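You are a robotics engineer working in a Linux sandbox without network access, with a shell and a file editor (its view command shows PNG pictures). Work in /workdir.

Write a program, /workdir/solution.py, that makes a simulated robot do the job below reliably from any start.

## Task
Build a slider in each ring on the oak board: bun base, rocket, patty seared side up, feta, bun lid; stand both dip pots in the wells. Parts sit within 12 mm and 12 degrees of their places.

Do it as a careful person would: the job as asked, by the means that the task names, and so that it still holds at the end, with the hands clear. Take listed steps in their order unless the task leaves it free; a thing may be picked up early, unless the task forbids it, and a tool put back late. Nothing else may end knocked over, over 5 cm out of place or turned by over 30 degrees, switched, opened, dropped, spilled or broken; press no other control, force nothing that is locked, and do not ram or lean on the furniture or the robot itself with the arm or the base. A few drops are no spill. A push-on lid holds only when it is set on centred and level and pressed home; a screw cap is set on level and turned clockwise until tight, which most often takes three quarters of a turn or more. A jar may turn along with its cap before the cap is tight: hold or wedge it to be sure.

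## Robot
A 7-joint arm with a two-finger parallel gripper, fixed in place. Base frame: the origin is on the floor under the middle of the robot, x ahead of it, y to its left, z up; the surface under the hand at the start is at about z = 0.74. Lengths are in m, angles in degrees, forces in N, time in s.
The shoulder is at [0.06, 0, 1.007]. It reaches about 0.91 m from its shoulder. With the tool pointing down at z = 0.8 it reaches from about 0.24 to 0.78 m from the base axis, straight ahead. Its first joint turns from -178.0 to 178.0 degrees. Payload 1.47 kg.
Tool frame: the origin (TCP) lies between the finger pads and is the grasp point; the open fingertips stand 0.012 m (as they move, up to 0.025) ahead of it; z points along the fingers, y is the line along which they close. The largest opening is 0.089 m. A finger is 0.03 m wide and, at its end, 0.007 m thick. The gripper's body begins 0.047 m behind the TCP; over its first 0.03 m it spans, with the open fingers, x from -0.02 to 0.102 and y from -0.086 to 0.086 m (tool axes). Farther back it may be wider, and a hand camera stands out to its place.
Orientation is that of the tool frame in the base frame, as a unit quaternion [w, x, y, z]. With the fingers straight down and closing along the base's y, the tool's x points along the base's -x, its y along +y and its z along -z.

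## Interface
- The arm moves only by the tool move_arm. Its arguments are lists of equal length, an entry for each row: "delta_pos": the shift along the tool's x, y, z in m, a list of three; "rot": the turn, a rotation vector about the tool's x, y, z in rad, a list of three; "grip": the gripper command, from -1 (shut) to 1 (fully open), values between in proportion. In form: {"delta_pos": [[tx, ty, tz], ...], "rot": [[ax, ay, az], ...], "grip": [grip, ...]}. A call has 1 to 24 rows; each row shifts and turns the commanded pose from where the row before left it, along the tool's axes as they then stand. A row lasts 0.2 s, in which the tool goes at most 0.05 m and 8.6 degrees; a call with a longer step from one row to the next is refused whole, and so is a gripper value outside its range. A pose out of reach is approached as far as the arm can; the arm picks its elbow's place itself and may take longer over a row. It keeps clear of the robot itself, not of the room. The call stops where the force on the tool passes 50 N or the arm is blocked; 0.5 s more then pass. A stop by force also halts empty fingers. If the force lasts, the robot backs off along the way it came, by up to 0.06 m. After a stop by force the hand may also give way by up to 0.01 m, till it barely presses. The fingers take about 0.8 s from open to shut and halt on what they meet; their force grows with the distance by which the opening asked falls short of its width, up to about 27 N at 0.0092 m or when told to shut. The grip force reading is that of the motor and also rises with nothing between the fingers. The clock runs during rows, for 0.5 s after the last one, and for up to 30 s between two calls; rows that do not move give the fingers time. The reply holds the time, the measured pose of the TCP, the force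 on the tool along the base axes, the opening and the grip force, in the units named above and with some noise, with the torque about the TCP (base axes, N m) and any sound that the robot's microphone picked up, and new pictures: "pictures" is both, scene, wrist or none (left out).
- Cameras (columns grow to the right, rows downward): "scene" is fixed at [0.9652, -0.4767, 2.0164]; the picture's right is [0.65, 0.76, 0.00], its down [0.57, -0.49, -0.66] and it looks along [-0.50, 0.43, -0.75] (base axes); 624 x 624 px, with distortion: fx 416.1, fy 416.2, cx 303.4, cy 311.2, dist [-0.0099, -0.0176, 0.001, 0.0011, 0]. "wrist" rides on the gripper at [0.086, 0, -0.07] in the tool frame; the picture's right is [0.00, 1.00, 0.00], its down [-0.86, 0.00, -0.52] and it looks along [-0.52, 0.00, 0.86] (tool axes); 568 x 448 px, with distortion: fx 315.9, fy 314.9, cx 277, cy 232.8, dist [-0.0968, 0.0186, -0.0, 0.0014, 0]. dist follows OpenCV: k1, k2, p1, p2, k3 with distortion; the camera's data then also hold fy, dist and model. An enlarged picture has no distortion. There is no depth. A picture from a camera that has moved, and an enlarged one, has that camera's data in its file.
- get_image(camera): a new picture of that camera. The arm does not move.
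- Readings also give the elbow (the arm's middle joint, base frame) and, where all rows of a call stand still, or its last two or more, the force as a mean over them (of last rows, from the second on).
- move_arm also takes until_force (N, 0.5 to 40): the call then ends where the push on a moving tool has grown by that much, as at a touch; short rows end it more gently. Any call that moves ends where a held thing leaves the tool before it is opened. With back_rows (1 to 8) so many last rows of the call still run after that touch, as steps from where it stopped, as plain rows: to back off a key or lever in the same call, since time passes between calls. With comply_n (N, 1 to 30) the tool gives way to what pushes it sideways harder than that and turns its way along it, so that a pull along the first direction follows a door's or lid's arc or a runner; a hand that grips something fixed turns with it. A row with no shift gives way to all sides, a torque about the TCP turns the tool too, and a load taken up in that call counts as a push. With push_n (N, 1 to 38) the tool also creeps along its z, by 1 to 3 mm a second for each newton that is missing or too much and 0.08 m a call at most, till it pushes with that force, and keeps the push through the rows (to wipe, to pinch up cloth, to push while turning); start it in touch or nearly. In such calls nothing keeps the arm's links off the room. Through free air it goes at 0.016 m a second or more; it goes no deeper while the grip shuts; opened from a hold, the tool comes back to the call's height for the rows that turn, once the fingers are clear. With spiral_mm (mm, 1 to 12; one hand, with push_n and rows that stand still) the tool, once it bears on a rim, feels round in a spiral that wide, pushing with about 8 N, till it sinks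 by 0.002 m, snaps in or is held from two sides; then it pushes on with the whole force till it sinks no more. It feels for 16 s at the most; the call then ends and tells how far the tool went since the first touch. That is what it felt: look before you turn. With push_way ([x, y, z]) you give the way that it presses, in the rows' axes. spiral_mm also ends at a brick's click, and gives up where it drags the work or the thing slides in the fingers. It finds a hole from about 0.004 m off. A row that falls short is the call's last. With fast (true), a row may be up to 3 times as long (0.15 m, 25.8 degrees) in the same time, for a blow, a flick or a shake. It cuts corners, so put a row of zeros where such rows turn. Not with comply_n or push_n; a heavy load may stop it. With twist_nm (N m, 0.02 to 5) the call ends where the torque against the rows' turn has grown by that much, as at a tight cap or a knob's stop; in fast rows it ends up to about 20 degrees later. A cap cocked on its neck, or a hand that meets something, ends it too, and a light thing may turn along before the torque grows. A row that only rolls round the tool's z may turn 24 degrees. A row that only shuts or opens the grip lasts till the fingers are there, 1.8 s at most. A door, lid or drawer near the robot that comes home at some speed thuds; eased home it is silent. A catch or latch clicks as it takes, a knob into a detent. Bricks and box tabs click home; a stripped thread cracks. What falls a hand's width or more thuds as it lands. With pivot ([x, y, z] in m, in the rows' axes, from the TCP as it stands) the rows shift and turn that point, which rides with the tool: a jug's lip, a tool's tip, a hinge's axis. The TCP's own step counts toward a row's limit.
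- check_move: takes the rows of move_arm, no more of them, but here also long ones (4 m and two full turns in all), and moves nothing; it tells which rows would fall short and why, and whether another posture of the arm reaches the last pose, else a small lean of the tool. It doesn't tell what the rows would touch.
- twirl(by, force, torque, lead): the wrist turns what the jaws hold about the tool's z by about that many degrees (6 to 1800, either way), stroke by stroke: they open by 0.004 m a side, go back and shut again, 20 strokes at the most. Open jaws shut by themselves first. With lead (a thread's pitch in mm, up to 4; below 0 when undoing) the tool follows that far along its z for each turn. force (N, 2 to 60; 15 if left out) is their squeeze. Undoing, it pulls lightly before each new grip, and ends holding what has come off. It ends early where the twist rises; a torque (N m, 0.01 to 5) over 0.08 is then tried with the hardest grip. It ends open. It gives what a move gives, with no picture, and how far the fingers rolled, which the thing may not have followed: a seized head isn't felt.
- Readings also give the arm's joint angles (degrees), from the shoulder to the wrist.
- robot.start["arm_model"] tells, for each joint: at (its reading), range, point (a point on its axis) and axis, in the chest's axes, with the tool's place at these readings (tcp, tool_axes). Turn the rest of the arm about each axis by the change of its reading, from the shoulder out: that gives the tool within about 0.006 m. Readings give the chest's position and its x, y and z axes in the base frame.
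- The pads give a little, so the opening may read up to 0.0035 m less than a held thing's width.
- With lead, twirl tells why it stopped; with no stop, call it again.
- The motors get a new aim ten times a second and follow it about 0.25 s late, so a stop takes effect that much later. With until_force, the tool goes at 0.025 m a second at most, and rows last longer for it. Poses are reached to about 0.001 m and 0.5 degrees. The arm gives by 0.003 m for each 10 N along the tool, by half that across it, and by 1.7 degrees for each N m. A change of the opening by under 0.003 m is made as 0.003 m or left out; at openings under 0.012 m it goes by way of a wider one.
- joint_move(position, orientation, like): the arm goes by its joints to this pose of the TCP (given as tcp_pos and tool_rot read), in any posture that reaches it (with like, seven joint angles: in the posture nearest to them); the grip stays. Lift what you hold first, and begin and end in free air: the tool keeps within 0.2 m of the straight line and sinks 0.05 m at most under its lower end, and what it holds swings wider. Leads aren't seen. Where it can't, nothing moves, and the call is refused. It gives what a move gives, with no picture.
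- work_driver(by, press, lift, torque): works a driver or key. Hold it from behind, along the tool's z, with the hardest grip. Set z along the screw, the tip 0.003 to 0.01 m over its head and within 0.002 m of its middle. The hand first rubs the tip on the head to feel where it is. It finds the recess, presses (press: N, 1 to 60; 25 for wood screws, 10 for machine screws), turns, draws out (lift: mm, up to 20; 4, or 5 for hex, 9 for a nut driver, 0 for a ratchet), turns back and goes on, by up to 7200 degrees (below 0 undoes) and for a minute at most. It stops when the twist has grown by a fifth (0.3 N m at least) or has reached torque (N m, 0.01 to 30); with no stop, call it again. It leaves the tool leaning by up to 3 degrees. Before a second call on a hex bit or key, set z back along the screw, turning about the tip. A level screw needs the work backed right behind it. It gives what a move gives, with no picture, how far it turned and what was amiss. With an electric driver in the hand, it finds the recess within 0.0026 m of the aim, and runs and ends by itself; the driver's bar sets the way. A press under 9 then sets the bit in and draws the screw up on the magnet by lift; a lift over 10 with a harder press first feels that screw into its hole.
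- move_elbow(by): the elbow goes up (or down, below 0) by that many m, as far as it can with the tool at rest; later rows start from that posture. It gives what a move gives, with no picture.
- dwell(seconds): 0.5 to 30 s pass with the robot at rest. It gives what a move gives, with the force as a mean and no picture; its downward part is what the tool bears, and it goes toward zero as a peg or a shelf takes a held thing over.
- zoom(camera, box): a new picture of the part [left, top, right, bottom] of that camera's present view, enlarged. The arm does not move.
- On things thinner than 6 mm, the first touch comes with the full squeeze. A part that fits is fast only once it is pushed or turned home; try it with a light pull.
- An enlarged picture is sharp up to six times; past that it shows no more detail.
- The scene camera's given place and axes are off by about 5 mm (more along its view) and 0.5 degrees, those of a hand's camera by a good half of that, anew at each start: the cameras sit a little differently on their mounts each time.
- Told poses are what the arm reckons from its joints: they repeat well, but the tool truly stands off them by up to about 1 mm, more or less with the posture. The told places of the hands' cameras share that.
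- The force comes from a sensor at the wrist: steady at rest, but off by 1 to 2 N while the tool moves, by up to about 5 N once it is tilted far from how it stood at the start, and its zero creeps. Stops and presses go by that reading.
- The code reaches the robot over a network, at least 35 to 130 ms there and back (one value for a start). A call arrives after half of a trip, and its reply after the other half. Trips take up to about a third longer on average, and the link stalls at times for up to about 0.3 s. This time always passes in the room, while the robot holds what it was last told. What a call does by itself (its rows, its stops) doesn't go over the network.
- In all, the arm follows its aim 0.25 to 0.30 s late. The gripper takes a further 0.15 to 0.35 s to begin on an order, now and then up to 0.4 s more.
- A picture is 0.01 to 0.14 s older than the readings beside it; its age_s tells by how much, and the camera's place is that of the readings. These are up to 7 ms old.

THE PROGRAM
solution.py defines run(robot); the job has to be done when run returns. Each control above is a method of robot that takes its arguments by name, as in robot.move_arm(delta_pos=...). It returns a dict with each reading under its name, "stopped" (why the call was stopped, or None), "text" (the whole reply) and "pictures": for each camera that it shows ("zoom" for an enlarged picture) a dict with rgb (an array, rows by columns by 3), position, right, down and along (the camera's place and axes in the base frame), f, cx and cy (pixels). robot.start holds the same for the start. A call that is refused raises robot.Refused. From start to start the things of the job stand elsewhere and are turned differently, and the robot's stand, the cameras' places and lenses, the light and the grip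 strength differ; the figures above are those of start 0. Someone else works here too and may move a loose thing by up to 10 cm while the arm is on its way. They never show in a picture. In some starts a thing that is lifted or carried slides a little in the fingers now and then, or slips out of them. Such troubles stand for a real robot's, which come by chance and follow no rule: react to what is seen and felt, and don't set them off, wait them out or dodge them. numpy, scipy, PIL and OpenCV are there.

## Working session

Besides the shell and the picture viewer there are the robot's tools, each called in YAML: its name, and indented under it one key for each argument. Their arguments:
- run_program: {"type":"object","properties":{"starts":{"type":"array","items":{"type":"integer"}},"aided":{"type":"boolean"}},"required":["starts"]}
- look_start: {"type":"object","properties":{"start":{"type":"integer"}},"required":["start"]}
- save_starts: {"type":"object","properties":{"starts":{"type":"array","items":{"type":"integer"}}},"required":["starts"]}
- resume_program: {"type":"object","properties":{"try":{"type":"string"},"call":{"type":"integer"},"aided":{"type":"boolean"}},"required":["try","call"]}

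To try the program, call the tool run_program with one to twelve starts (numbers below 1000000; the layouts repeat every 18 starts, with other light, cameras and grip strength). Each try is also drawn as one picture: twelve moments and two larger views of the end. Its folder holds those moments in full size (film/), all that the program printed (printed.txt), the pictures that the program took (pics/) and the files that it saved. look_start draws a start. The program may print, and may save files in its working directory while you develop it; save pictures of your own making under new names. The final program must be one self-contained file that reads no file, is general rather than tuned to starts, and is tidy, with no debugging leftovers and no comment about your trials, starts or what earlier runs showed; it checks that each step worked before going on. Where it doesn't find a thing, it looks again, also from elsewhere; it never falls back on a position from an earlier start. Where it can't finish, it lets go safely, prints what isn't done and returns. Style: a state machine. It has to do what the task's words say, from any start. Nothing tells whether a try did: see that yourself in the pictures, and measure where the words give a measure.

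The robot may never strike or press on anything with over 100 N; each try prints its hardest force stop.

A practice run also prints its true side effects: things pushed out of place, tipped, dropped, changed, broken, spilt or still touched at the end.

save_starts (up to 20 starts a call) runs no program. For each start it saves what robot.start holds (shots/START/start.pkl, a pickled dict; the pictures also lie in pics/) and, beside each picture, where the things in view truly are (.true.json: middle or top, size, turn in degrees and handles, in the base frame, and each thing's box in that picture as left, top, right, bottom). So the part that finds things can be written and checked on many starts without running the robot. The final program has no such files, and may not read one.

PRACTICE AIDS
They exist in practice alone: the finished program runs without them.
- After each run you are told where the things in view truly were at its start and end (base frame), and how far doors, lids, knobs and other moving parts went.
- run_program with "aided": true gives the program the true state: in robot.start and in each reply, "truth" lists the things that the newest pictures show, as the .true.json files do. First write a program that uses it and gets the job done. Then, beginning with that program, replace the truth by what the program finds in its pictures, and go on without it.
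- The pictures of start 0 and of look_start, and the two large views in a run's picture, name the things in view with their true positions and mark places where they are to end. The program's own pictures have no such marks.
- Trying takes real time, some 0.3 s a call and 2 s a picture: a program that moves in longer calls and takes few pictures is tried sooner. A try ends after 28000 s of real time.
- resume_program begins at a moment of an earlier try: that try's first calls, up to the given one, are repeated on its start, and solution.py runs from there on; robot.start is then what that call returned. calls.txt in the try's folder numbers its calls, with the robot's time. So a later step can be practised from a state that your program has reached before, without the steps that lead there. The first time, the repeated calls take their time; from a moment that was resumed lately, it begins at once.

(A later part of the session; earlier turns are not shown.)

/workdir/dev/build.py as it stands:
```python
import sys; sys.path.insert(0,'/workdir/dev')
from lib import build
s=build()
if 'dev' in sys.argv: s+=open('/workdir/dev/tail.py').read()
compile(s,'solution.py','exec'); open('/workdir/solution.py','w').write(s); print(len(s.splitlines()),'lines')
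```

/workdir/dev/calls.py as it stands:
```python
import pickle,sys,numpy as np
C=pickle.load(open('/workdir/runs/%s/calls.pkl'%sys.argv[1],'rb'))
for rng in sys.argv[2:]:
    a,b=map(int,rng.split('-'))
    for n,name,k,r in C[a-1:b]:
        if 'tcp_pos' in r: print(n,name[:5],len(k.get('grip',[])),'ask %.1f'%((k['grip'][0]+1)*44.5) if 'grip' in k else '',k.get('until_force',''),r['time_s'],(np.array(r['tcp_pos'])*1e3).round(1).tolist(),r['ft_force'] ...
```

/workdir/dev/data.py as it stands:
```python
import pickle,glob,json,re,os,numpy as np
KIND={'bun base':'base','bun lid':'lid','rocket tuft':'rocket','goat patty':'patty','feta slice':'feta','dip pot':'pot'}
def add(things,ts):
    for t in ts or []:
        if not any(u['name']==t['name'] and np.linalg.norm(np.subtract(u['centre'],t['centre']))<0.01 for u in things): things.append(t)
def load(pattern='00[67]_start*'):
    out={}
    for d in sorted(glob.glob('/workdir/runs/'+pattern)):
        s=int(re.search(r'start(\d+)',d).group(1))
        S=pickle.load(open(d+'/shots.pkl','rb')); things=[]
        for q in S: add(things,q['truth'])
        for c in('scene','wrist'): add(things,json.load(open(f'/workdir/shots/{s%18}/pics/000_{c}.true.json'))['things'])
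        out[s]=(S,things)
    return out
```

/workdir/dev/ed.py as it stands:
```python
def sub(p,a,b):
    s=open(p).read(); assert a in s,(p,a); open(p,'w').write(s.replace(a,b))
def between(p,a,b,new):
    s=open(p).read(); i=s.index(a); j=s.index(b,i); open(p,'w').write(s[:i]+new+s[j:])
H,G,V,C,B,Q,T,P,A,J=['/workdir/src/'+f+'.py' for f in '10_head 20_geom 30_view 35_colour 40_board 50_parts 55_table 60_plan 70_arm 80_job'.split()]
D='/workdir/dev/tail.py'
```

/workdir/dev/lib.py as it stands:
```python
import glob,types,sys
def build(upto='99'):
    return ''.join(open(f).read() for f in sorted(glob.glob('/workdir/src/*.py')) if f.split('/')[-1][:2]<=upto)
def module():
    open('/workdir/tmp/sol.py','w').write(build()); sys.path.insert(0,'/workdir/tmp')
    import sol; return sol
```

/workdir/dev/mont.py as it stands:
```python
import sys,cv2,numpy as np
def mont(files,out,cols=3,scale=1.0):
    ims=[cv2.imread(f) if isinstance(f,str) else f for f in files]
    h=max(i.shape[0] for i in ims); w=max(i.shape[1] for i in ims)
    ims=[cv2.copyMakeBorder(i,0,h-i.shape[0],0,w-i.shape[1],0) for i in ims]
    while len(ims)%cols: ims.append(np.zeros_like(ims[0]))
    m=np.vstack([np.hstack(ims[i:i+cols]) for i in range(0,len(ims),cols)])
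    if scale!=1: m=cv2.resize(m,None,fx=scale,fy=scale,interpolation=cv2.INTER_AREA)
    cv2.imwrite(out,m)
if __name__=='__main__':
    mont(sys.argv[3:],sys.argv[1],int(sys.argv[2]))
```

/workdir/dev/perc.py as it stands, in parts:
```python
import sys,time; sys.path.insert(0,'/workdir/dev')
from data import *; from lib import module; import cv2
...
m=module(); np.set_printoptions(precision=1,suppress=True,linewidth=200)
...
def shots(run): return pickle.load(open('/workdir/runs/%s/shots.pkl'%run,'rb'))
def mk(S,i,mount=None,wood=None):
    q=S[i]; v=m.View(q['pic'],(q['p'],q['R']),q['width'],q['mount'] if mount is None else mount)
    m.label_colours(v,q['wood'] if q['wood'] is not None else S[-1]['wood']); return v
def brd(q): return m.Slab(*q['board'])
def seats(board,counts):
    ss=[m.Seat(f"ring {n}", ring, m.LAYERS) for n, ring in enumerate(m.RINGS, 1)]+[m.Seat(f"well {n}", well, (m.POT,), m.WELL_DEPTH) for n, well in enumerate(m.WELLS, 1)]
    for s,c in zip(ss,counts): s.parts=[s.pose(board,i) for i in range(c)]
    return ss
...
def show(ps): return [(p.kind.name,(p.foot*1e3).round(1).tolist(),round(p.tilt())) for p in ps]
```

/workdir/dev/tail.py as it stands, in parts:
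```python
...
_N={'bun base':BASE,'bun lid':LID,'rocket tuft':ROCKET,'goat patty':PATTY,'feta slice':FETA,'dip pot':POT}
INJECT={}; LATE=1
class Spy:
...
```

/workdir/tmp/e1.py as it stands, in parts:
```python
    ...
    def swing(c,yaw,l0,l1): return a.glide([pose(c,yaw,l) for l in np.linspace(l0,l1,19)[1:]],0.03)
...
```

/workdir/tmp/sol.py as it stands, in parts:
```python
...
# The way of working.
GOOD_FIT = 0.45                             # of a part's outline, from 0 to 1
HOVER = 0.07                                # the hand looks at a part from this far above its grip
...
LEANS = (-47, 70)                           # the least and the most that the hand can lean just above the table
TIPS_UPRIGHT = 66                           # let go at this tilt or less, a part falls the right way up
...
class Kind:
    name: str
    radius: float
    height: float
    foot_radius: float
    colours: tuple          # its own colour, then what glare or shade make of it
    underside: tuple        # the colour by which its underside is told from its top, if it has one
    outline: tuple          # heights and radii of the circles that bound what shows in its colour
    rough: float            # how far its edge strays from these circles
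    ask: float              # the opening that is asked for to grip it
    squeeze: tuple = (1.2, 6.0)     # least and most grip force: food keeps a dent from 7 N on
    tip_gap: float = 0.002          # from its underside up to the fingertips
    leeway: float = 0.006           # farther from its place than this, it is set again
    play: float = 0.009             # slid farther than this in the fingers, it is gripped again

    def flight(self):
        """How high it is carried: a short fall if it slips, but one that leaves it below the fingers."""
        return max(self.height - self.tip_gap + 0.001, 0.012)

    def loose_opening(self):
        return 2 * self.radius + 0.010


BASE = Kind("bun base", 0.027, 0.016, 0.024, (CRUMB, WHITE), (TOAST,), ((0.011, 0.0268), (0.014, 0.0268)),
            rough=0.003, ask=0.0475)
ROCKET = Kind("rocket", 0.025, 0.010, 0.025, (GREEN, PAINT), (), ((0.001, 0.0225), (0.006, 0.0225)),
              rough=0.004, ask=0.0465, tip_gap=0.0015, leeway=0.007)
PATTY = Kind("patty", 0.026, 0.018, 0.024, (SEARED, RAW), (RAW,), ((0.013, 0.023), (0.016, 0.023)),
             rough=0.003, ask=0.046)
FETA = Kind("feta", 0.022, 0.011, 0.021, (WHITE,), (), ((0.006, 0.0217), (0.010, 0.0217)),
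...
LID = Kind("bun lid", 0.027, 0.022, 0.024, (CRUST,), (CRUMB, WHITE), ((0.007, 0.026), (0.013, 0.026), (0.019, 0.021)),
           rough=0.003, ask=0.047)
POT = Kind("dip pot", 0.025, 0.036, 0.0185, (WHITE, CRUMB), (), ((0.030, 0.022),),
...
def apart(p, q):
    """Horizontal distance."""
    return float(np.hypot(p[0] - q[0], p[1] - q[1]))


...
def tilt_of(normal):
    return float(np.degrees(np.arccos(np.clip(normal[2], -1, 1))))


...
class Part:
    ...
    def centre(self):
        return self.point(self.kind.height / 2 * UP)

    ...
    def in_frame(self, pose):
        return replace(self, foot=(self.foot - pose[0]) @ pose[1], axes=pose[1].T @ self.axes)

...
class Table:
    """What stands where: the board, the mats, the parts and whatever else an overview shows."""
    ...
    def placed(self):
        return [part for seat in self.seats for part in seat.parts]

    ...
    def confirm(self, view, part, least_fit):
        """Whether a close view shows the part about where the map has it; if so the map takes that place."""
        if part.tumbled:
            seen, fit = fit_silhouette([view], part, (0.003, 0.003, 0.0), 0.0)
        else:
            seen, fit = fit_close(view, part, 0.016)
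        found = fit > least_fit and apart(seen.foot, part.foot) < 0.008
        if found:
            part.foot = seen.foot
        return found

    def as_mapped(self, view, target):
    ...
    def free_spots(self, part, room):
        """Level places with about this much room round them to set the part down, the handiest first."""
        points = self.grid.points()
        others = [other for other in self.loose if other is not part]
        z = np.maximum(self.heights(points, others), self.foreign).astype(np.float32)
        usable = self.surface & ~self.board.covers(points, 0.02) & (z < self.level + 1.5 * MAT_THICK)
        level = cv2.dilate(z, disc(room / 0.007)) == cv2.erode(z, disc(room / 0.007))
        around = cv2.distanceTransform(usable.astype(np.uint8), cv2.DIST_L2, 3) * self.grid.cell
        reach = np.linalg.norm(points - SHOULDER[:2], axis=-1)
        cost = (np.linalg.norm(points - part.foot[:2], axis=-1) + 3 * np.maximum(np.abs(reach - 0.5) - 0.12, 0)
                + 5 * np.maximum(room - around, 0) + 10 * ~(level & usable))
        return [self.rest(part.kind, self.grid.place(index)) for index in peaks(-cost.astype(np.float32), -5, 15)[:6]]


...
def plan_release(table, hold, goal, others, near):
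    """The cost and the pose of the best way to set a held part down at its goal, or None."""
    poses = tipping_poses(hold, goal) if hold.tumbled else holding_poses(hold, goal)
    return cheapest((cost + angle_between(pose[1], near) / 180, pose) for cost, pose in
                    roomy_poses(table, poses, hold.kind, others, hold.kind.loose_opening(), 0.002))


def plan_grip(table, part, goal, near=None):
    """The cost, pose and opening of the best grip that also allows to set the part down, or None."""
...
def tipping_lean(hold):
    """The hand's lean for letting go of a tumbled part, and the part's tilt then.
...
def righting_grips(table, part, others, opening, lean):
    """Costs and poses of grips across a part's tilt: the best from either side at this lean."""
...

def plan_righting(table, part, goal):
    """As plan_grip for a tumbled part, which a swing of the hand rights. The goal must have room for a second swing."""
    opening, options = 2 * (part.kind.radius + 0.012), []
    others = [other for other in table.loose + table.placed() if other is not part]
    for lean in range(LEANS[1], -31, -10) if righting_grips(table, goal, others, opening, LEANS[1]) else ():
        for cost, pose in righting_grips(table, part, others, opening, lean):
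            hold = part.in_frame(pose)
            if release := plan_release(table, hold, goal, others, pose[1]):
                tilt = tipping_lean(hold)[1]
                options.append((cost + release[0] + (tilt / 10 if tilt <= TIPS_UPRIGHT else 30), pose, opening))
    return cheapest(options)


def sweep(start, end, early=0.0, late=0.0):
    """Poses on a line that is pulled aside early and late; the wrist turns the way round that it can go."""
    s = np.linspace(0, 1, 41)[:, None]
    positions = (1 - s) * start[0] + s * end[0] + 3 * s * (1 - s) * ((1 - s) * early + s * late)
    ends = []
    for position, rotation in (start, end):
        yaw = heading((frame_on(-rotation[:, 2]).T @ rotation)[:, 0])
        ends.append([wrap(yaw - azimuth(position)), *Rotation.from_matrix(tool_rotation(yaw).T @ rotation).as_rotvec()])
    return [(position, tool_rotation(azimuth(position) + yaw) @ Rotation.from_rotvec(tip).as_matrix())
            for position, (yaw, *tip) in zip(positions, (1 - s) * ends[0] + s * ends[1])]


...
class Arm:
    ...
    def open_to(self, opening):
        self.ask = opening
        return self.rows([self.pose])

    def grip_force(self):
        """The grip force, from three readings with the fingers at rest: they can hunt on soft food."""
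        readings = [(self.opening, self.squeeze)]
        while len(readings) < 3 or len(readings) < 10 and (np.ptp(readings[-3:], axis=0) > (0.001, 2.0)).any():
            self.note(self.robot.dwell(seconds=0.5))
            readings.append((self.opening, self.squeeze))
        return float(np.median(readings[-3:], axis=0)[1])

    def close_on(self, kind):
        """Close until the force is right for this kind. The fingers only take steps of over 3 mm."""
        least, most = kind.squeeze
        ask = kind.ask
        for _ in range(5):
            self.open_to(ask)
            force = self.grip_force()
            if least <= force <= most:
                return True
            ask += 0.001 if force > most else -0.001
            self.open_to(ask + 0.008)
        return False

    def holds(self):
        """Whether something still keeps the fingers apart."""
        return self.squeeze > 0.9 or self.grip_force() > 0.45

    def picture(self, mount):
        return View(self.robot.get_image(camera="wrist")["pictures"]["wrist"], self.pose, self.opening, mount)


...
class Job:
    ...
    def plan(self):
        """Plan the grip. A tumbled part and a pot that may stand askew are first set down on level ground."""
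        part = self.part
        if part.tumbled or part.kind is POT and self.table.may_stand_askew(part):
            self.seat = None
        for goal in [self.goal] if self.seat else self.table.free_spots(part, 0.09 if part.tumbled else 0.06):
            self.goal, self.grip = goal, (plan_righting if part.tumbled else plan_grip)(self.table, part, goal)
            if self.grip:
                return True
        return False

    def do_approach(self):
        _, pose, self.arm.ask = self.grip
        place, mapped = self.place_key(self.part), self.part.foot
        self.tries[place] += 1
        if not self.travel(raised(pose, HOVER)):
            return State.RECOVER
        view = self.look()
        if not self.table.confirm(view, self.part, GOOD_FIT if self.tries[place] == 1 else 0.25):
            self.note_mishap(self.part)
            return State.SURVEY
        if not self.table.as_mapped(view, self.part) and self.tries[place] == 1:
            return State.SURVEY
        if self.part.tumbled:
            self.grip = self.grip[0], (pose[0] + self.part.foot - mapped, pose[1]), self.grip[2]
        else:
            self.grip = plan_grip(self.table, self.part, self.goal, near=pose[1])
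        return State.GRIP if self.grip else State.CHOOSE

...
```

```bash
cd /workdir; cat > tmp/p1.py <<'E'
import sys; sys.path.insert(0,'/workdir/dev')
from ed import *
sub(H,'''    squeeze: tuple = (1.2, 6.0)     # least and most grip force: food keeps a dent from 7 N on
''','''    squeeze: tuple = (1.8, 6.0)     # least and most grip force: soft food keeps a dent from 7 N on
''')
sub(H,'''rough=0.003, ask=0.0475)
ROCKET''','''rough=0.003, ask=0.048)
ROCKET''')
sub(H,'rough=0.004, ask=0.0465, tip_gap=0.0015, leeway=0.007)','rough=0.004, ask=0.043, squeeze=(2.5, 11.0), tip_gap=0.0015, leeway=0.007)')
sub(H,'rough=0.003, ask=0.046)','rough=0.003, ask=0.046, squeeze=(2.2, 6.0))')
sub(H,'rough=0.003, ask=0.047)','rough=0.003, ask=0.0475)')
sub(H,'''GOOD_FIT = 0.45 ''','''TOUCH = 0.9                                 # a grip force that shows something between the fingers
GOOD_FIT = 0.45 ''')
between(A,'    def close_on(self, kind):','    def picture(','''    def close_on(self, kind):
        """Close until the force is right for this kind. The fingers only take steps of over 3 mm."""
        least, most = kind.squeeze
        ask = kind.ask
        for enough in (least, least, least, least, TOUCH):
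            self.open_to(ask)
            force = self.grip_force()
            if enough <= force <= most:
                return True
            ask += 0.001 if force > most else -0.001
            self.open_to(ask + 0.008)
        return False

    def holds(self):
        """Whether something still keeps the fingers apart."""
        return self.squeeze > TOUCH or self.grip_force() > TOUCH / 2

''')
between(P,'def plan_righting(','def sweep(','''def plan_righting(table, part, goals):
    """The goal and the grip for a tumbled part, which a swing of the hand rights, or None.

    The goal must have room for a second swing. Grips that need just one come first."""
    opening, grips = 2 * (part.kind.radius + 0.012), []
    others = [other for other in table.loose + table.placed() if other is not part]
    goals = [goal for goal in goals if righting_grips(table, goal, others, opening, LEANS[1])]
    for lean in range(LEANS[1], -31, -10):
        for cost, pose in righting_grips(table, part, others, opening, lean):
            tilt = tipping_lean(part.in_frame(pose))[1]
            grips.append((cost + (tilt / 10 if tilt <= TIPS_UPRIGHT else 100), pose, opening))
    return next(((goal, grip) for grip in sorted(grips, key=lambda grip: grip[0]) for goal in goals
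                 if plan_release(table, part.in_frame(grip[1]), goal, others, grip[1][1])), None)


''')
between(J,'''        for goal in [self.goal] if self.seat else self.table.free_spots(part, 0.09''','    def do_approach','''        if part.tumbled:
            found = plan_righting(self.table, part, self.table.free_spots(part, 0.09))
        else:
            goals = [self.goal] if self.seat else self.table.free_spots(part, 0.06)
            found = next(((goal, grip) for goal in goals if (grip := plan_grip(self.table, part, goal))), None)
        self.goal, self.grip = found or (self.goal, None)
        return bool(found)

''')
sub(T,"-5, 15)[:6]]","-5, 15)[:12]]")
E
python3 tmp/p1.py; cat > tmp/t5.py <<'E'
import sys; sys.path.insert(0,'/workdir/dev')
from perc import *
S=shots('028_start36')
print([(q['n'],q['tag']) for q in S if q['tag'].startswith('SURVEY')][:80])
E
python3 tmp/t5.py; grep -n "SURVEY>" runs/028_start36/log.txt | cut -c1-420
```

```text
[(3, 'SURVEY '), (5, 'SURVEY '), (7, 'SURVEY '), (9, 'SURVEY '), (11, 'SURVEY '), (13, 'SURVEY '), (15, 'SURVEY '), (17, 'SURVEY '), (19, 'SURVEY '), (21, 'SURVEY '), (24, 'SURVEY '), (26, 'SURVEY '), (105, 'SURVEY '), (107, 'SURVEY '), (109, 'SURVEY '), (111, 'SURVEY '), (113, 'SURVEY '), (115, 'SURVEY '), (117, 'SURVEY '), (119, 'SURVEY '), (121, 'SURVEY '), (123, 'SURVEY '), (125, 'SURVEY '), (127, 'SURVEY '), (129, 'SURVEY '), (131, 'SURVEY '), (205, 'SURVEY '), (207, 'SURVEY '), (209, 'SURVEY '), (211, 'SURVEY '), (213, 'SURVEY '), (215, 'SURVEY '), (217, 'SURVEY '), (219, 'SURVEY '), (221, 'SURVEY '), (223, 'SURVEY '), (225, 'SURVEY '), (227, 'SURVEY '), (248, 'SURVEY '), (250, 'SURVEY '), (252, 'SURVEY '), (254, 'SURVEY '), (256, 'SURVEY '), (258, 'SURVEY '), (260, 'SURVEY '), (262, 'SURVEY '), (264, 'SURVEY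 '), (266, 'SURVEY '), (268, 'SURVEY '), (270, 'SURVEY '), (272, 'SURVEY '), (274, 'SURVEY '), (306, 'SURVEY '), (308, 'SURVEY '), (310, 'SURVEY '), (312, 'SURVEY '), (314, 'SURVEY '), (316, 'SURVEY '), (318, 'SURVEY '), (320, 'SURVEY '), (322, 'SURVEY '), (324, 'SURVEY '), (326, 'SURVEY '), (328, 'SURVEY '), (345, 'SURVEY '), (347, 'SURVEY '), (349, 'SURVEY '), (351, 'SURVEY '), (353, 'SURVEY '), (355, 'SURVEY '), (357, 'SURVEY '), (359, 'SURVEY '), (361, 'SURVEY '), (363, 'SURVEY '), (365, 'SURVEY '), (367, 'SURVEY '), (369, 'SURVEY '), (371, 'SURVEY '), (395, 'SURVEY '), (397, 'SURVEY ')]
1:28 341s SURVEY>CHOOSE {'bun lid': 2, 'patty': 3, 'feta': 3, 'dip pot': 2, 'bun base': 3, 'rocket': 3} mount [-2.   0.3 -1.1] [-1.3  3.   0.5] top 756.6 seats [0, 0, 0, 0, 0] TUMBLED patty [756.9 122.1 747.6] tilt 180 TRULY {('goat patty', (0.759, 0.12, 0.749), 180), ('bun base', (0.701, 0.045, 0.748), 180), ('bun lid', (0.757, 0.2, 0.751), 180)} board err [-1.   0.4] 0.2
32:131 516s SURVEY>CHOOSE {'feta': 3, 'patty': 3, 'dip pot': 2, 'bun lid': 2, 'rocket': 3} mount [-2.   0.3 -1.1] [-1.3  3.   0.5] top 756.6 seats [1, 1, 1, 0, 0] TUMBLED patty [757.4 122.8 747.6] tilt 180 TRULY {('goat patty', (0.759, 0.12, 0.749), 180), ('bun lid', (0.583, -0.071, 0.769), 180), ('bun base', (0.701, 0.045, 0.748), 180)} board err [-1.   0.4] 0.2
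51:227 664s SURVEY>CHOOSE {'bun lid': 2, 'patty': 3, 'feta': 3, 'dip pot': 2, 'rocket': 1} mount [-2.   0.3 -1.1] [-1.3  3.   0.5] top 756.6 seats [2, 2, 1, 0, 0] TUMBLED patty [755.3 122.4 747.6] tilt 180 TRULY {('goat patty', (0.759, 0.12, 0.749), 180), ('bun lid', (0.583, -0.071, 0.769), 180), ('bun base', (0.701, 0.045, 0.748), 180)} board err [-1.   0.4] 0.2
61:274 745s SURVEY>CHOOSE {'patty': 3, 'feta': 3, 'dip pot': 2, 'bun lid': 2, 'rocket': 1} mount [-2.   0.3 -1.1] [-1.3  3.   0.5] top 756.6 seats [2, 2, 1, 0, 0] TUMBLED patty [757.5 122.7 747.6] tilt 180 TRULY {('goat patty', (0.759, 0.12, 0.749), 180), ('bun lid', (0.583, -0.071, 0.769), 180), ('bun base', (0.701, 0.045, 0.748), 180)} board err [-1.   0.4] 0.2
75:328 845s SURVEY>CHOOSE {'bun lid': 2, 'patty': 3, 'feta': 3, 'dip pot': 2} mount [-2.   0.3 -1.1] [-1.3  3.   0.5] top 756.6 seats [2, 2, 2, 0, 0] TUMBLED patty [740.6 -56.9 747.6] tilt 180 TRULY {('goat patty', (0.742, -0.059, 0.749), 180), ('bun lid', (0.584, -0.071, 0.769), 180), ('bun base', (0.701, 0.045, 0.748), 180)} board err [-1.   0.4] 0.2
82:371 919s SURVEY>CHOOSE {'feta': 3, 'patty': 3, 'dip pot': 2, 'bun lid': 2} mount [-2.   0.3 -1.1] [-1.3  3.   0.5] top 756.6 seats [2, 2, 2, 0, 0] TUMBLED patty [738.4 -52.7 747.6] tilt 180 TRULY {('bun lid', (0.584, -0.071, 0.769), 180), ('goat patty', (0.74, -0.055, 0.749), 180), ('bun base', (0.701, 0.045, 0.748), 180)} board err [-1.   0.4] 0.2
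89:417 995s SURVEY>CHOOSE {'feta': 3, 'bun lid': 2, 'patty': 3, 'dip pot': 2} mount [-2.   0.3 -1.1] [-1.3  3.   0.5] top 756.6 seats [2, 2, 2, 0, 0] TUMBLED patty [739.3 -56.8 747.6] tilt 180 TRULY {('bun lid', (0.584, -0.071, 0.769), 180), ('goat patty', (0.74, -0.06, 0.749), 180), ('bun base', (0.701, 0.045, 0.748), 180)} board err [-1.   0.4] 0.2
96:461 1066s SURVEY>CHOOSE {'feta': 3, 'patty': 3, 'dip pot': 2, 'bun lid': 2} mount [-2.   0.3 -1.1] [-1.3  3.   0.5] top 756.6 seats [2, 2, 2, 0, 0] TUMBLED patty [738.3 -57.  747.6] tilt 180 TRULY {('goat patty', (0.74, -0.059, 0.749), 180), ('bun lid', (0.584, -0.071, 0.769), 180), ('bun base', (0.701, 0.045, 0.748), 180)} board err [-1.   0.4] 0.2
117:533 1202s SURVEY>CHOOSE {'bun lid': 2, 'feta': 3, 'dip pot': 2, 'patty': 1} mount [-2.   0.3 -1.1] [-1.3  3.   0.5] top 756.6 seats [3, 3, 2, 0, 0] TUMBLED patty [740.5 -57.7 747.6] tilt 180 TRULY {('bun lid', (0.584, -0.071, 0.769), 180), ('goat patty', (0.741, -0.06, 0.749), 180), ('bun base', (0.701, 0.045, 0.748), 180)} board err [-1.   0.4] 0.2
125:585 1289s SURVEY>CHOOSE {'feta': 3, 'dip pot': 2, 'bun lid': 2, 'patty': 1} mount [-2.   0.3 -1.1] [-1.3  3.   0.5] top 756.6 seats [3, 3, 2, 0, 0] TUMBLED patty [741.6 -56.9 747.6] tilt 180 TRULY {('bun lid', (0.584, -0.071, 0.769), 180), ('bun base', (0.701, 0.045, 0.748), 180), ('goat patty', (0.742, -0.06, 0.749), 180)} board err [-1.   0.4] 0.2
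132:625 1367s SURVEY>CHOOSE {'feta': 3, 'bun lid': 2, 'dip pot': 2, 'patty': 1} mount [-2.   0.3 -1.1] [-1.3  3.   0.5] top 756.6 seats [3, 3, 2, 0, 0] TUMBLED patty [740.7 -56.3 747.6] tilt 180 TRULY {('goat patty', (0.741, -0.059, 0.749), 180), ('bun lid', (0.584, -0.071, 0.769), 180), ('bun base', (0.701, 0.045, 0.748), 180)} board err [-1.   0.4] 0.2
139:669 1445s SURVEY>CHOOSE {'feta': 3, 'dip pot': 2, 'bun lid': 2, 'patty': 1} mount [-2.   0.3 -1.1] [-1.3  3.   0.5] top 756.6 seats [3, 3, 2, 0, 0] TUMBLED patty [742.3 -57.4 747.6] tilt 180 TRULY {('bun lid', (0.584, -0.071, 0.769), 180), ('bun base', (0.701, 0.045, 0.748), 180), ('goat patty', (0.742, -0.06, 0.749), 180)} board err [-1.   0.4] 0.2
147:713 1524s SURVEY>CHOOSE {'bun lid': 2, 'feta': 3, 'dip pot': 2, 'patty': 1} mount [-2.   0.3 -1.1] [-1.3  3.   0.5] top 756.6 seats [3, 3, 2, 0, 0] TUMBLED patty [742.3 -59.  747.6] tilt 180 TRULY {('bun lid', (0.584, -0.071, 0.769), 180), ('bun base', (0.701, 0.045, 0.748), 180), ('goat patty', (0.742, -0.061, 0.749), 180)} board err [-1.   0.4] 0.2
154:756 1601s SURVEY>CHOOSE {'feta': 3, 'dip pot': 2, 'bun lid': 2, 'patty': 1} mount [-2.   0.3 -1.1] [-1.3  3.   0.5] top 756.6 seats [3, 3, 2, 0, 0] TUMBLED patty [741.4 -59.2 747.6] tilt 180 TRULY {('goat patty', (0.743, -0.06, 0.749), 180), ('bun lid', (0.584, -0.071, 0.769), 180), ('bun base', (0.701, 0.045, 0.748), 180)} board err [-1.   0.4] 0.2
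156:781 1644s SURVEY>CHOOSE {'feta': 3, 'bun lid': 2, 'dip pot': 2, 'patty': 1} mount [-2.   0.3 -1.1] [-1.3  3.   0.5] top 756.6 seats [3, 3, 2, 0, 0] TUMBLED patty [741.3 -59.1 747.6] tilt 180 TRULY {('goat patty', (0.743, -0.06, 0.749), 180), ('bun lid', (0.584, -0.071, 0.769), 180), ('bun base', (0.701, 0.045, 0.748), 180)} board err [-1.   0.4] 0.2
158:810 1692s SURVEY>CHOOSE {'feta': 3, 'dip pot': 2, 'bun lid': 2, 'patty': 1} mount [-2.   0.3 -1.1] [-1.3  3.   0.5] top 756.6 seats [3, 3, 2, 0, 0] TUMBLED patty [742.4 -59.8 747.6] tilt 180 TRULY {('goat patty', (0.743, -0.06, 0.749), 180), ('bun lid', (0.584, -0.071, 0.769), 180), ('bun base', (0.701, 0.045, 0.748), 180)} board err [-1.   0.4] 0.2
160:835 1740s SURVEY>CHOOSE {'bun lid': 2, 'feta': 3, 'dip pot': 2, 'patty': 1} mount [-2.   0.3 -1.1] [-1.3  3.   0.5] top 756.6 seats [3, 3, 2, 0, 0] TUMBLED patty [741.3 -58.8 747.6] tilt 180 TRULY {('goat patty', (0.743, -0.06, 0.749), 180), ('bun lid', (0.584, -0.071, 0.769), 180), ('bun base', (0.701, 0.045, 0.748), 180)} board err [-1.   0.4] 0.2
```

```bash
cd /workdir; cat > tmp/t5.py <<'E'
import sys; sys.path.insert(0,'/workdir/dev')
from perc import *
S=shots('028_start36')
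for a,b in ((248,274),(306,328)):
    I=[i for i,q in enumerate(S) if a<=q['n']<=b]; q=S[I[-1]]
    V=[mk(S,i,q['mount']) for i in I]; B=brd(q); t0=time.time()
    tb=m.Table(V,B,seats(B,[len(x) for x in q['seats']]))
    print('%.1fs'%(time.time()-t0),show(tb.loose),B,tb.mats)
    for p in tb.loose:
        if p.tumbled:
            t0=time.time(); G=tb.free_spots(p,.09); print(show(G))
            others=[o for o in tb.loose+tb.placed() if o is not p]
            print([bool(m.righting_grips(tb,g,others,.076,70)) for g in G])
            r=m.plan_righting(tb,p,G); print('%.1fs'%(time.time()-t0))
            if r:
                g,(c,pose,op)=r; h=p.in_frame(pose); print(show([g]),c,m.tilt_of(-pose[1][:,2]),m.tipping_lean(h))
            for lean in (70,60):
              for c,pose in m.righting_grips(tb,p,others,.076,lean):
                h=p.in_frame(pose); print(lean,c,pose[0],m.tipping_lean(h),h.centre()*1e3,[bool(m.plan_release(tb,h,g,others,pose[1])) for g in G])
E
python3 tmp/t5.py
```

```text
14.4s [('patty', [325.9, -299.9, 738.6], 0), ('feta', [615.0, -406.1, 746.6], 0), ('patty', [502.0, -308.1, 746.6], 0), ('dip pot', [638.0, 284.4, 746.6], 0), ('feta', [329.7, -404.6, 738.6], 0), ('bun lid', [522.5, 375.5, 746.6], 0), ('dip pot', [719.6, 341.6, 738.6], 0), ('bun lid', [335.0, 427.7, 738.6], 0), ('feta', [422.6, -338.5, 746.6], 0), ('rocket', [580.5, -215.3, 746.6], 0), ('patty', [757.5, 122.7, 756.6], 180)] Slab(middle=array([0.5, 0. ]), yaw=np.float64(-88.77833213966218), top=np.float64(0.7565519381315675), size=(0.3, 0.17)) {2: Slab(middle=array([0.5, 0.3]), yaw=90.0, top=np.float64(0.7465519381315675), size=(np.float64(0.18), np.float64(0.338))), 3: Slab(middle=array([ 0.5, -0.3]), yaw=-0.0, top=np.float64(0.7465519381315675), size=(np.float64(0.26199993896484375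), np.float64(0.25999993896484375)))}
[('patty', [740.0, 160.0, 738.6], 0), ('patty', [536.0, 272.0, 746.6], 0), ('patty', [740.0, -60.0, 738.6], 0), ('patty', [460.0, 472.0, 738.6], 0), ('patty', [696.0, -216.0, 738.6], 0), ('patty', [424.0, -232.0, 746.6], 0), ('patty', [360.0, 148.0, 738.6], 0), ('patty', [580.0, -296.0, 746.6], 0), ('patty', [360.0, -124.0, 738.6], 0), ('patty', [436.0, -492.0, 738.6], 0), ('patty', [536.0, -384.0, 746.6], 0), ('patty', [316.0, -220.0, 738.6], 0)]
[True, False, True, True, False, True, False, True, False, True, True, False]
1.4s
[('patty', [740.0, 160.0, 738.6], 0)] 41.98835035822608 70.0 (-47, 63.000000000000014)
70 35.688350358226074 [0.8 0.1 0.8] (-47, 63.000000000000014) [-12.5   0.   18. ] [True, True, True, True, True, True, True, True, True, True, True, True]
60 25.176100787995104 [0.8 0.1 0.8] (60, 180.0) [-8.7 -0.  18.5] [True, True, True, True, True, True, False, True, False, True, True, False]
15.7s [('bun lid', [522.6, 375.2, 746.6], 0), ('patty', [501.9, -308.0, 746.6], 0), ('feta', [615.0, -406.3, 746.6], 0), ('patty', [326.0, -299.8, 738.6], 0), ('dip pot', [638.2, 284.5, 746.6], 0), ('dip pot', [719.9, 341.8, 738.6], 0), ('feta', [329.7, -404.5, 738.6], 0), ('bun lid', [334.8, 427.6, 738.6], 0), ('feta', [422.7, -338.4, 746.6], 0), ('patty', [740.6, -56.9, 756.6], 180)] Slab(middle=array([0.5, 0. ]), yaw=np.float64(-88.77833213966218), top=np.float64(0.7565519381315675), size=(0.3, 0.17)) {2: Slab(middle=array([0.5, 0.3]), yaw=90.0, top=np.float64(0.7465519381315675), size=(np.float64(0.18), np.float64(0.338))), 3: Slab(middle=array([ 0.5, -0.3]), yaw=90.0, top=np.float64(0.7465519381315675), size=(np.float64(0.26), np.float64(0.26)))}
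[('patty', [740.0, -56.0, 738.6], 0), ('patty', [576.0, -232.0, 746.6], 0), ('patty', [684.0, -224.0, 738.6], 0), ('patty', [424.0, -232.0, 746.6], 0), ('patty', [464.0, 280.0, 746.6], 0), ('patty', [536.0, 268.0, 746.6], 0), ('patty', [576.0, -340.0, 746.6], 0), ('patty', [436.0, -492.0, 738.6], 0), ('patty', [460.0, 472.0, 738.6], 0), ('patty', [360.0, -124.0, 738.6], 0), ('patty', [360.0, 148.0, 738.6], 0), ('patty', [316.0, -220.0, 738.6], 0)]
[True, False, False, True, True, False, True, True, True, False, False, False]
1.6s
[('patty', [740.0, -56.0, 738.6], 0)] 38.274531466313235 70.0 (-47, 63.000000000000014)
70 31.97453146631323 [ 0.7 -0.   0.8] (-47, 63.000000000000014) [-11.3   0.   17.6] [True, True, True, True, True, True, True, True, True, True, True, True]
60 25.32707476837808 [ 0.7 -0.   0.8] (60, 180.0) [-8.7 -0.  18.5] [True, True, True, True, True, True, True, True, True, False, False, False]
```

```bash
cd /workdir; sed -n 62,82p runs/028_start36/log.txt | cut -c1-200; python3 dev/calls.py 028_start36 328-344 | cut -c1-220; diff <(sed -n '/^def plan_righting/,/^def sweep/p' runs/028_start36/solution.py 2>/dev/null) /dev/null | head -30; ls runs/028_start36
```

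```text
274 745s CHOOSE>APPROACH rocket at [ 580.5 -215.3  746.6] -> ring 3
276 767s APPROACH>GRIP err [-1.3  0.9  1.4] tilt 0/0 cost 0.0 lean 0 op 74 J [-13.  26. -11. 104.   6.  50.  -4.]
283 776s GRIP>CARRY ask 46.5 w 47.2 gf 1.8 calls 7 hold [-0.2  0.  25.7]
284 780s CARRY>AIM gf 2.0 J [ -1.  23.  -8. 115.   4.  43.   8.]
285 780s AIM>SET_DOWN true [-1.7 -0.1  1.7] tilt 0/0 seen 1.3 fit 0.72
288 785s SET_DOWN>CHECK at [0.8 0.1 4.6] F [0.0, -0.5, 0.6] touch
289 785s CHECK>CHOOSE true [-0.3  0.8  6.4] tilt 0/0 seen [-2.3  0.3]
289 785s CHOOSE>APPROACH patty at [757.5 122.7 756.6] -> None
291 790s APPROACH>GRIP err [ 2.3 -1.5  1.4] tilt 180/180 cost 40.2 lean 180 op 76 J [  8.  61.   4.  46.  -4.  73. -19.]
298 800s GRIP>CARRY ask 46.0 w 46.8 gf 2.3 calls 7 hold [-0.5  0.   6.8]
299 806s CARRY>SET_DOWN gf 1.5 J [ -6.  55.   2.  65.  -2.  59. -29.]
302 813s SET_DOWN>CHECK at [-0.4  0.4 -0.9] F [0.4, -0.5, -0.4] touch
302 813s CHECK>SURVEY 
328 845s SURVEY>CHOOSE {'bun lid': 2, 'patty': 3, 'feta': 3, 'dip pot': 2} mount [-2.   0.3 -1.1] [-1.3  3.   0.5] top 756.6 seats [2, 2, 2, 0, 0] TUMBLED patty [740.6 -56.9 747.6] tilt 180 TRULY {('g
328 845s CHOOSE>APPROACH patty at [740.6 -56.9 756.6] -> None
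330 864s APPROACH>GRIP err [ 1.  -2.5  1.4] tilt 180/180 cost 38.0 lean 180 op 76 J [-3. 52. -3. 62.  2. 66. -1.]
337 874s GRIP>CARRY ask 46.0 w 46.4 gf 1.3 calls 7 hold [0.2 0.  7. ]
338 876s CARRY>SET_DOWN gf 1.3 J [-3. 55. -3. 65.  2. 60. -1.]
341 883s SET_DOWN>CHECK at [-0.5  0.2 -0.6] F [0.4, -0.4, -0.8] touch
341 883s CHECK>SURVEY 
371 919s SURVEY>CHOOSE {'feta': 3, 'patty': 3, 'dip pot': 2, 'bun lid': 2} mount [-2.   0.3 -1.1] [-1.3  3.   0.5] top 756.6 seats [2, 2, 2, 0, 0] TUMBLED patty [738.4 -52.7 747.6] tilt 180 TRULY {('b
329 move_ 14 ask 76.0  864.2 [740.1, -56.9, 832.8] [0.2, -0.1, -0.5] w 0.0756 0.1  
331 move_ 5 ask 76.0  866.3 [742.0, -55.7, 790.9] [0.4, -0.4, -0.3] w 0.0756 0.1  
332 move_ 7 ask 76.0 3.5 868.2 [741.1, -56.2, 762.7] [0.1, -0.6, -0.4] w 0.0756 0.1  
333 move_ 1 ask 76.0  869.0 [741.2, -56.3, 763.2] [0.3, -0.8, -0.3] w 0.0756 0.1  
334 move_ 1 ask 46.0  870.6 [741.0, -56.4, 763.6] [0.2, -0.7, 0.5] w 0.0464 2.5  
335 dwell 0   871.6 [741.0, -56.4, 763.6] [0.4, -0.7, 0.6] w 0.0464 1.8  
336 dwell 0   872.7 [741.0, -56.4, 763.6] [0.3, -0.8, 0.6] w 0.0464 1.9  
337 move_ 4 ask 46.0  874.0 [741.6, -56.8, 775.4] [0.6, -0.4, -0.8] w 0.0464 1.3  
338 move_ 3 ask 46.0  876.1 [739.1, -56.3, 780.8] [0.3, -0.6, -1.1] w 0.0464 1.3  
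339 move_ 24 ask 46.0 2.0 879.9 [739.3, -55.8, 763.0] [0.4, -0.4, -0.8] w 0.0464 1.4 stopped in row 16: the force on the tool chan 
340 move_ 1 ask 62.0  881.3 [739.3, -55.8, 763.0] [0.5, -0.4, -0.4] w 0.0619 0.0  
341 move_ 6 ask 66.0  883.1 [739.7, -56.2, 833.3] [0.5, -0.4, -0.3] w 0.0659 0.2  
342 move_ 5 ask 66.0  884.6 [740.0, -56.4, 919.0] [0.2, -0.4, -0.6] w 0.0659 0.0  
343 move_ 1 ask 14.0  886.2 [740.2, -56.2, 918.9] [0.4, -0.5, -0.4] w 0.014 0.1  
344 joint 0   888.9 [661.1, -114.6, 957.8] [0.3, -0.2, -0.6] w 0.014 0.1  
1,14d0
< def plan_righting(table, part, goal):
<     """As plan_grip for a tumbled part, which a swing of the hand rights. The goal must have room for a second swing."""
<     opening, options = 2 * (part.kind.radius + 0.012), []
<     others = [other for other in table.loose + table.placed() if other is not part]
<     for lean in range(LEANS[1], -31, -10) if righting_grips(table, goal, others, opening, LEANS[1]) else ():
<         for cost, pose in righting_grips(table, part, others, opening, lean):
<             hold = part.in_frame(pose)
<             if release := plan_release(table, hold, goal, others, pose[1]):
<                 tilt = tipping_lean(hold)[1]
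<                 options.append((cost + release[0] + (tilt / 10 if tilt <= TIPS_UPRIGHT else 30), pose, opening))
<     return cheapest(options)
< 
< 
< def sweep(start, end, early=0.0, late=0.0):
calls.pkl
calls.txt
film
film.png
log.txt
pics
printed.txt
shots.pkl
solution.py
```

```bash
cd /workdir; python3 dev/build.py dev
```

```text
1622 lines
```

resume_program:
  try: "028_start36"
  call: 289
  aided: true

```text
start 36: the program crashed; ended at 550 s after 0 calls; force stops 0; side effects: slider rocket broken; slider rocket is still touched; picture: runs/033_start36/film.png
truly, at the start (base frame, m): oak tasting board middle [0.545, 0.02, 0.749], turned -89.0 degrees; bun base middle [0.334, 0.337, 0.756], turned 170.0 degrees; bun base middle [0.422, 0.347, 0.756], turned -83.0 degrees; bun base middle [0.503, 0.459, 0.748], turned -90.0 degrees; rocket tuft middle [0.384, -0.185, 0.753], turned -33.0 degrees; rocket tuft middle [0.467, -0.217, 0.753], turned -23.0 degrees; rocket tuft middle [0.781, -0.234, 0.745], turned -130.0 degrees; goat patty middle [0.327, -0.301, 0.749], turned -64.0 degrees; goat patty middle [0.502, -0.31, 0.757], turned -163.0 degrees; goat patty middle [0.693, -0.186, 0.749], turned 19.0 degrees; feta slice middle [0.423, -0.34, 0.753], turned 79.0 degrees; feta slice middle [0.33, -0.406, 0.745], turned 66.0 degrees; feta slice middle [0.615, -0.408, 0.753], turned 63.0 degrees; bun lid middle [0.368, 0.247, 0.759], turned 170.0 degrees; bun lid middle [0.336, 0.427, 0.751], turned -28.0 degrees; bun lid middle [0.523, 0.373, 0.759], turned -138.0 degrees
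truly, at the end (base frame, m): oak tasting board middle [0.545, 0.02, 0.749], turned -89.0 degrees; bun base middle [0.579, 0.021, 0.766], turned 142.0 degrees; bun base middle [0.701, 0.045, 0.748], turned 97.0 degrees; bun base middle [0.576, 0.115, 0.766], turned -112.0 degrees; rocket tuft middle [0.384, -0.185, 0.753], turned -33.0 degrees; rocket tuft middle [0.47, -0.217, 0.753], turned -22.0 degrees; goat patty middle [0.327, -0.301, 0.749], turned -64.0 degrees; goat patty middle [0.502, -0.31, 0.757], turned -163.0 degrees; goat patty middle [0.759, 0.12, 0.749], turned -51.0 degrees; feta slice middle [0.423, -0.34, 0.753], turned 79.0 degrees; bun lid middle [0.583, -0.071, 0.769], turned -146.0 degrees; bun lid middle [0.336, 0.427, 0.751], turned -28.0 degrees; bun lid middle [0.523, 0.373, 0.759], turned -138.0 degrees; dip pot middle [0.639, 0.284, 0.766], turned -109.0 degrees; dip pot middle [0.72, 0.341, 0.758], turned -107.0 degrees; filling board middle [0.502, -0.31, 0.744], turned -90.0 degrees
Traceback (most recent call last):
  File "solution.py", line 1618, in run
    j=DevJob(Spy(robot)); j.shots=[]; j.events=[]; j.tag=''
             ~~~^^^^^^^
  File "solution.py", line 1564, in __init__
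    def __init__(s,r): s.r=r; s.start=r.start; s.Refused=r.Refused; s.truth=[]; s.t=0; s.n=0; s.log=[]; s.last=r.start; s.arm_slip=False; s.rng=np.random.default_rng(int(np.asarray(r.start['pictures']['wrist']['rgb']).sum())%100000)
                                                                                                                                                                                     ~~~~~~~~~~~~~~~~~~~^^^^^^^^^
KeyError: 'wrist'
```

```bash
cd /workdir; python3 - <<'E'
import sys; sys.path.insert(0,'/workdir/dev')
from ed import *
sub(D,"int(np.asarray(r.start['pictures']['wrist']['rgb']).sum())%100000","int(abs(np.sum(r.start['joint angles']))*1000)+SEED")
sub(D,"INJECT={}; LATE=1","INJECT={}; LATE=1; SEED=0")
E
python3 dev/build.py dev
```

```text
1622 lines
```

resume_program:
  try: "013_start36"
  call: 144
  aided: true

```text
start 36: the program ran to its end; ended at 2302 s after 1123 calls; force stops 0; side effects: none; picture: runs/034_start36/film.png
truly, at the start (base frame, m): oak tasting board middle [0.545, 0.02, 0.749], turned -89.0 degrees; bun base middle [0.334, 0.337, 0.756], turned 170.0 degrees; bun base middle [0.422, 0.347, 0.756], turned -83.0 degrees; bun base middle [0.503, 0.459, 0.748], turned -90.0 degrees; rocket tuft middle [0.384, -0.185, 0.753], turned -33.0 degrees; rocket tuft middle [0.467, -0.217, 0.753], turned -23.0 degrees; rocket tuft middle [0.781, -0.234, 0.745], turned -130.0 degrees; goat patty middle [0.327, -0.301, 0.749], turned -64.0 degrees; goat patty middle [0.502, -0.31, 0.757], turned -163.0 degrees; goat patty middle [0.693, -0.186, 0.749], turned 19.0 degrees; feta slice middle [0.423, -0.34, 0.753], turned 79.0 degrees; feta slice middle [0.33, -0.406, 0.745], turned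 66.0 degrees; feta slice middle [0.615, -0.408, 0.753], turned 63.0 degrees; bun lid middle [0.368, 0.247, 0.759], turned 170.0 degrees; bun lid middle [0.336, 0.427, 0.751], turned -28.0 degrees; bun lid middle [0.523, 0.373, 0.759], turned -138.0 degrees
truly, at the end (base frame, m): oak tasting board middle [0.545, 0.02, 0.749], turned -89.0 degrees; bun base middle [0.737, 0.039, 0.748], turned 118.0 degrees; bun base middle [0.576, 0.116, 0.766], turned -112.0 degrees; rocket tuft middle [0.579, 0.116, 0.779], turned -2.0 degrees; rocket tuft middle [0.581, -0.073, 0.784], turned -179.0 degrees; goat patty middle [0.578, 0.116, 0.793], turned -142.0 degrees; goat patty middle [0.58, -0.073, 0.798], turned -159.0 degrees; feta slice middle [0.579, 0.117, 0.807], turned 115.0 degrees; bun lid middle [0.584, -0.072, 0.769], turned -147.0 degrees; bun lid middle [0.579, 0.022, 0.823], turned -74.0 degrees; bun lid middle [0.582, -0.074, 0.829], turned -164.0 degrees; dip pot middle [0.499, -0.028, 0.767], turned -118.0 degrees; dip pot middle [0.497, 0.067, 0.767], turned 174.0 degrees
Not done: ring 1 lacks bun lid.
t 2302 calls 1123 ['140:CHECK>SURVEY(patty)', '176:GRIP>RECOVER(patty)', '177:RECOVER>SURVEY(patty)', '225:CARRY>RECOVER(patty)', '231:CHECK>SURVEY(patty)', '287:GRIP>RECOVER(patty)', '288:RECOVER>SURVEY(patty)', '429:APPROACH>SURVEY(bun lid)', '461:APPROACH>SURVEY(bun lid)', '522:APPROACH>SURVEY(bun lid)', '565:CHECK>SURVEY(bun lid)', '606:CHECK>SURVEY(bun lid)', '651:CHECK>SURVEY(bun lid)', '681:APPROACH>SURVEY(bun lid)', '726:CHECK>SURVEY(bun lid)', '771:CHECK>SURVEY(bun lid)', '819:CHECK>SURVEY(bun lid)', '848:APPROACH>SURVEY(bun lid)', '893:CHECK>SURVEY(bun lid)', '934:CHECK>SURVEY(bun lid)', '978:CHECK>SURVEY(bun lid)', '1004:CHOOSE>SURVEY(bun lid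)', '1033:CHOOSE>SURVEY(bun lid)', '1058:CHOOSE>SURVEY(bun lid)']
```

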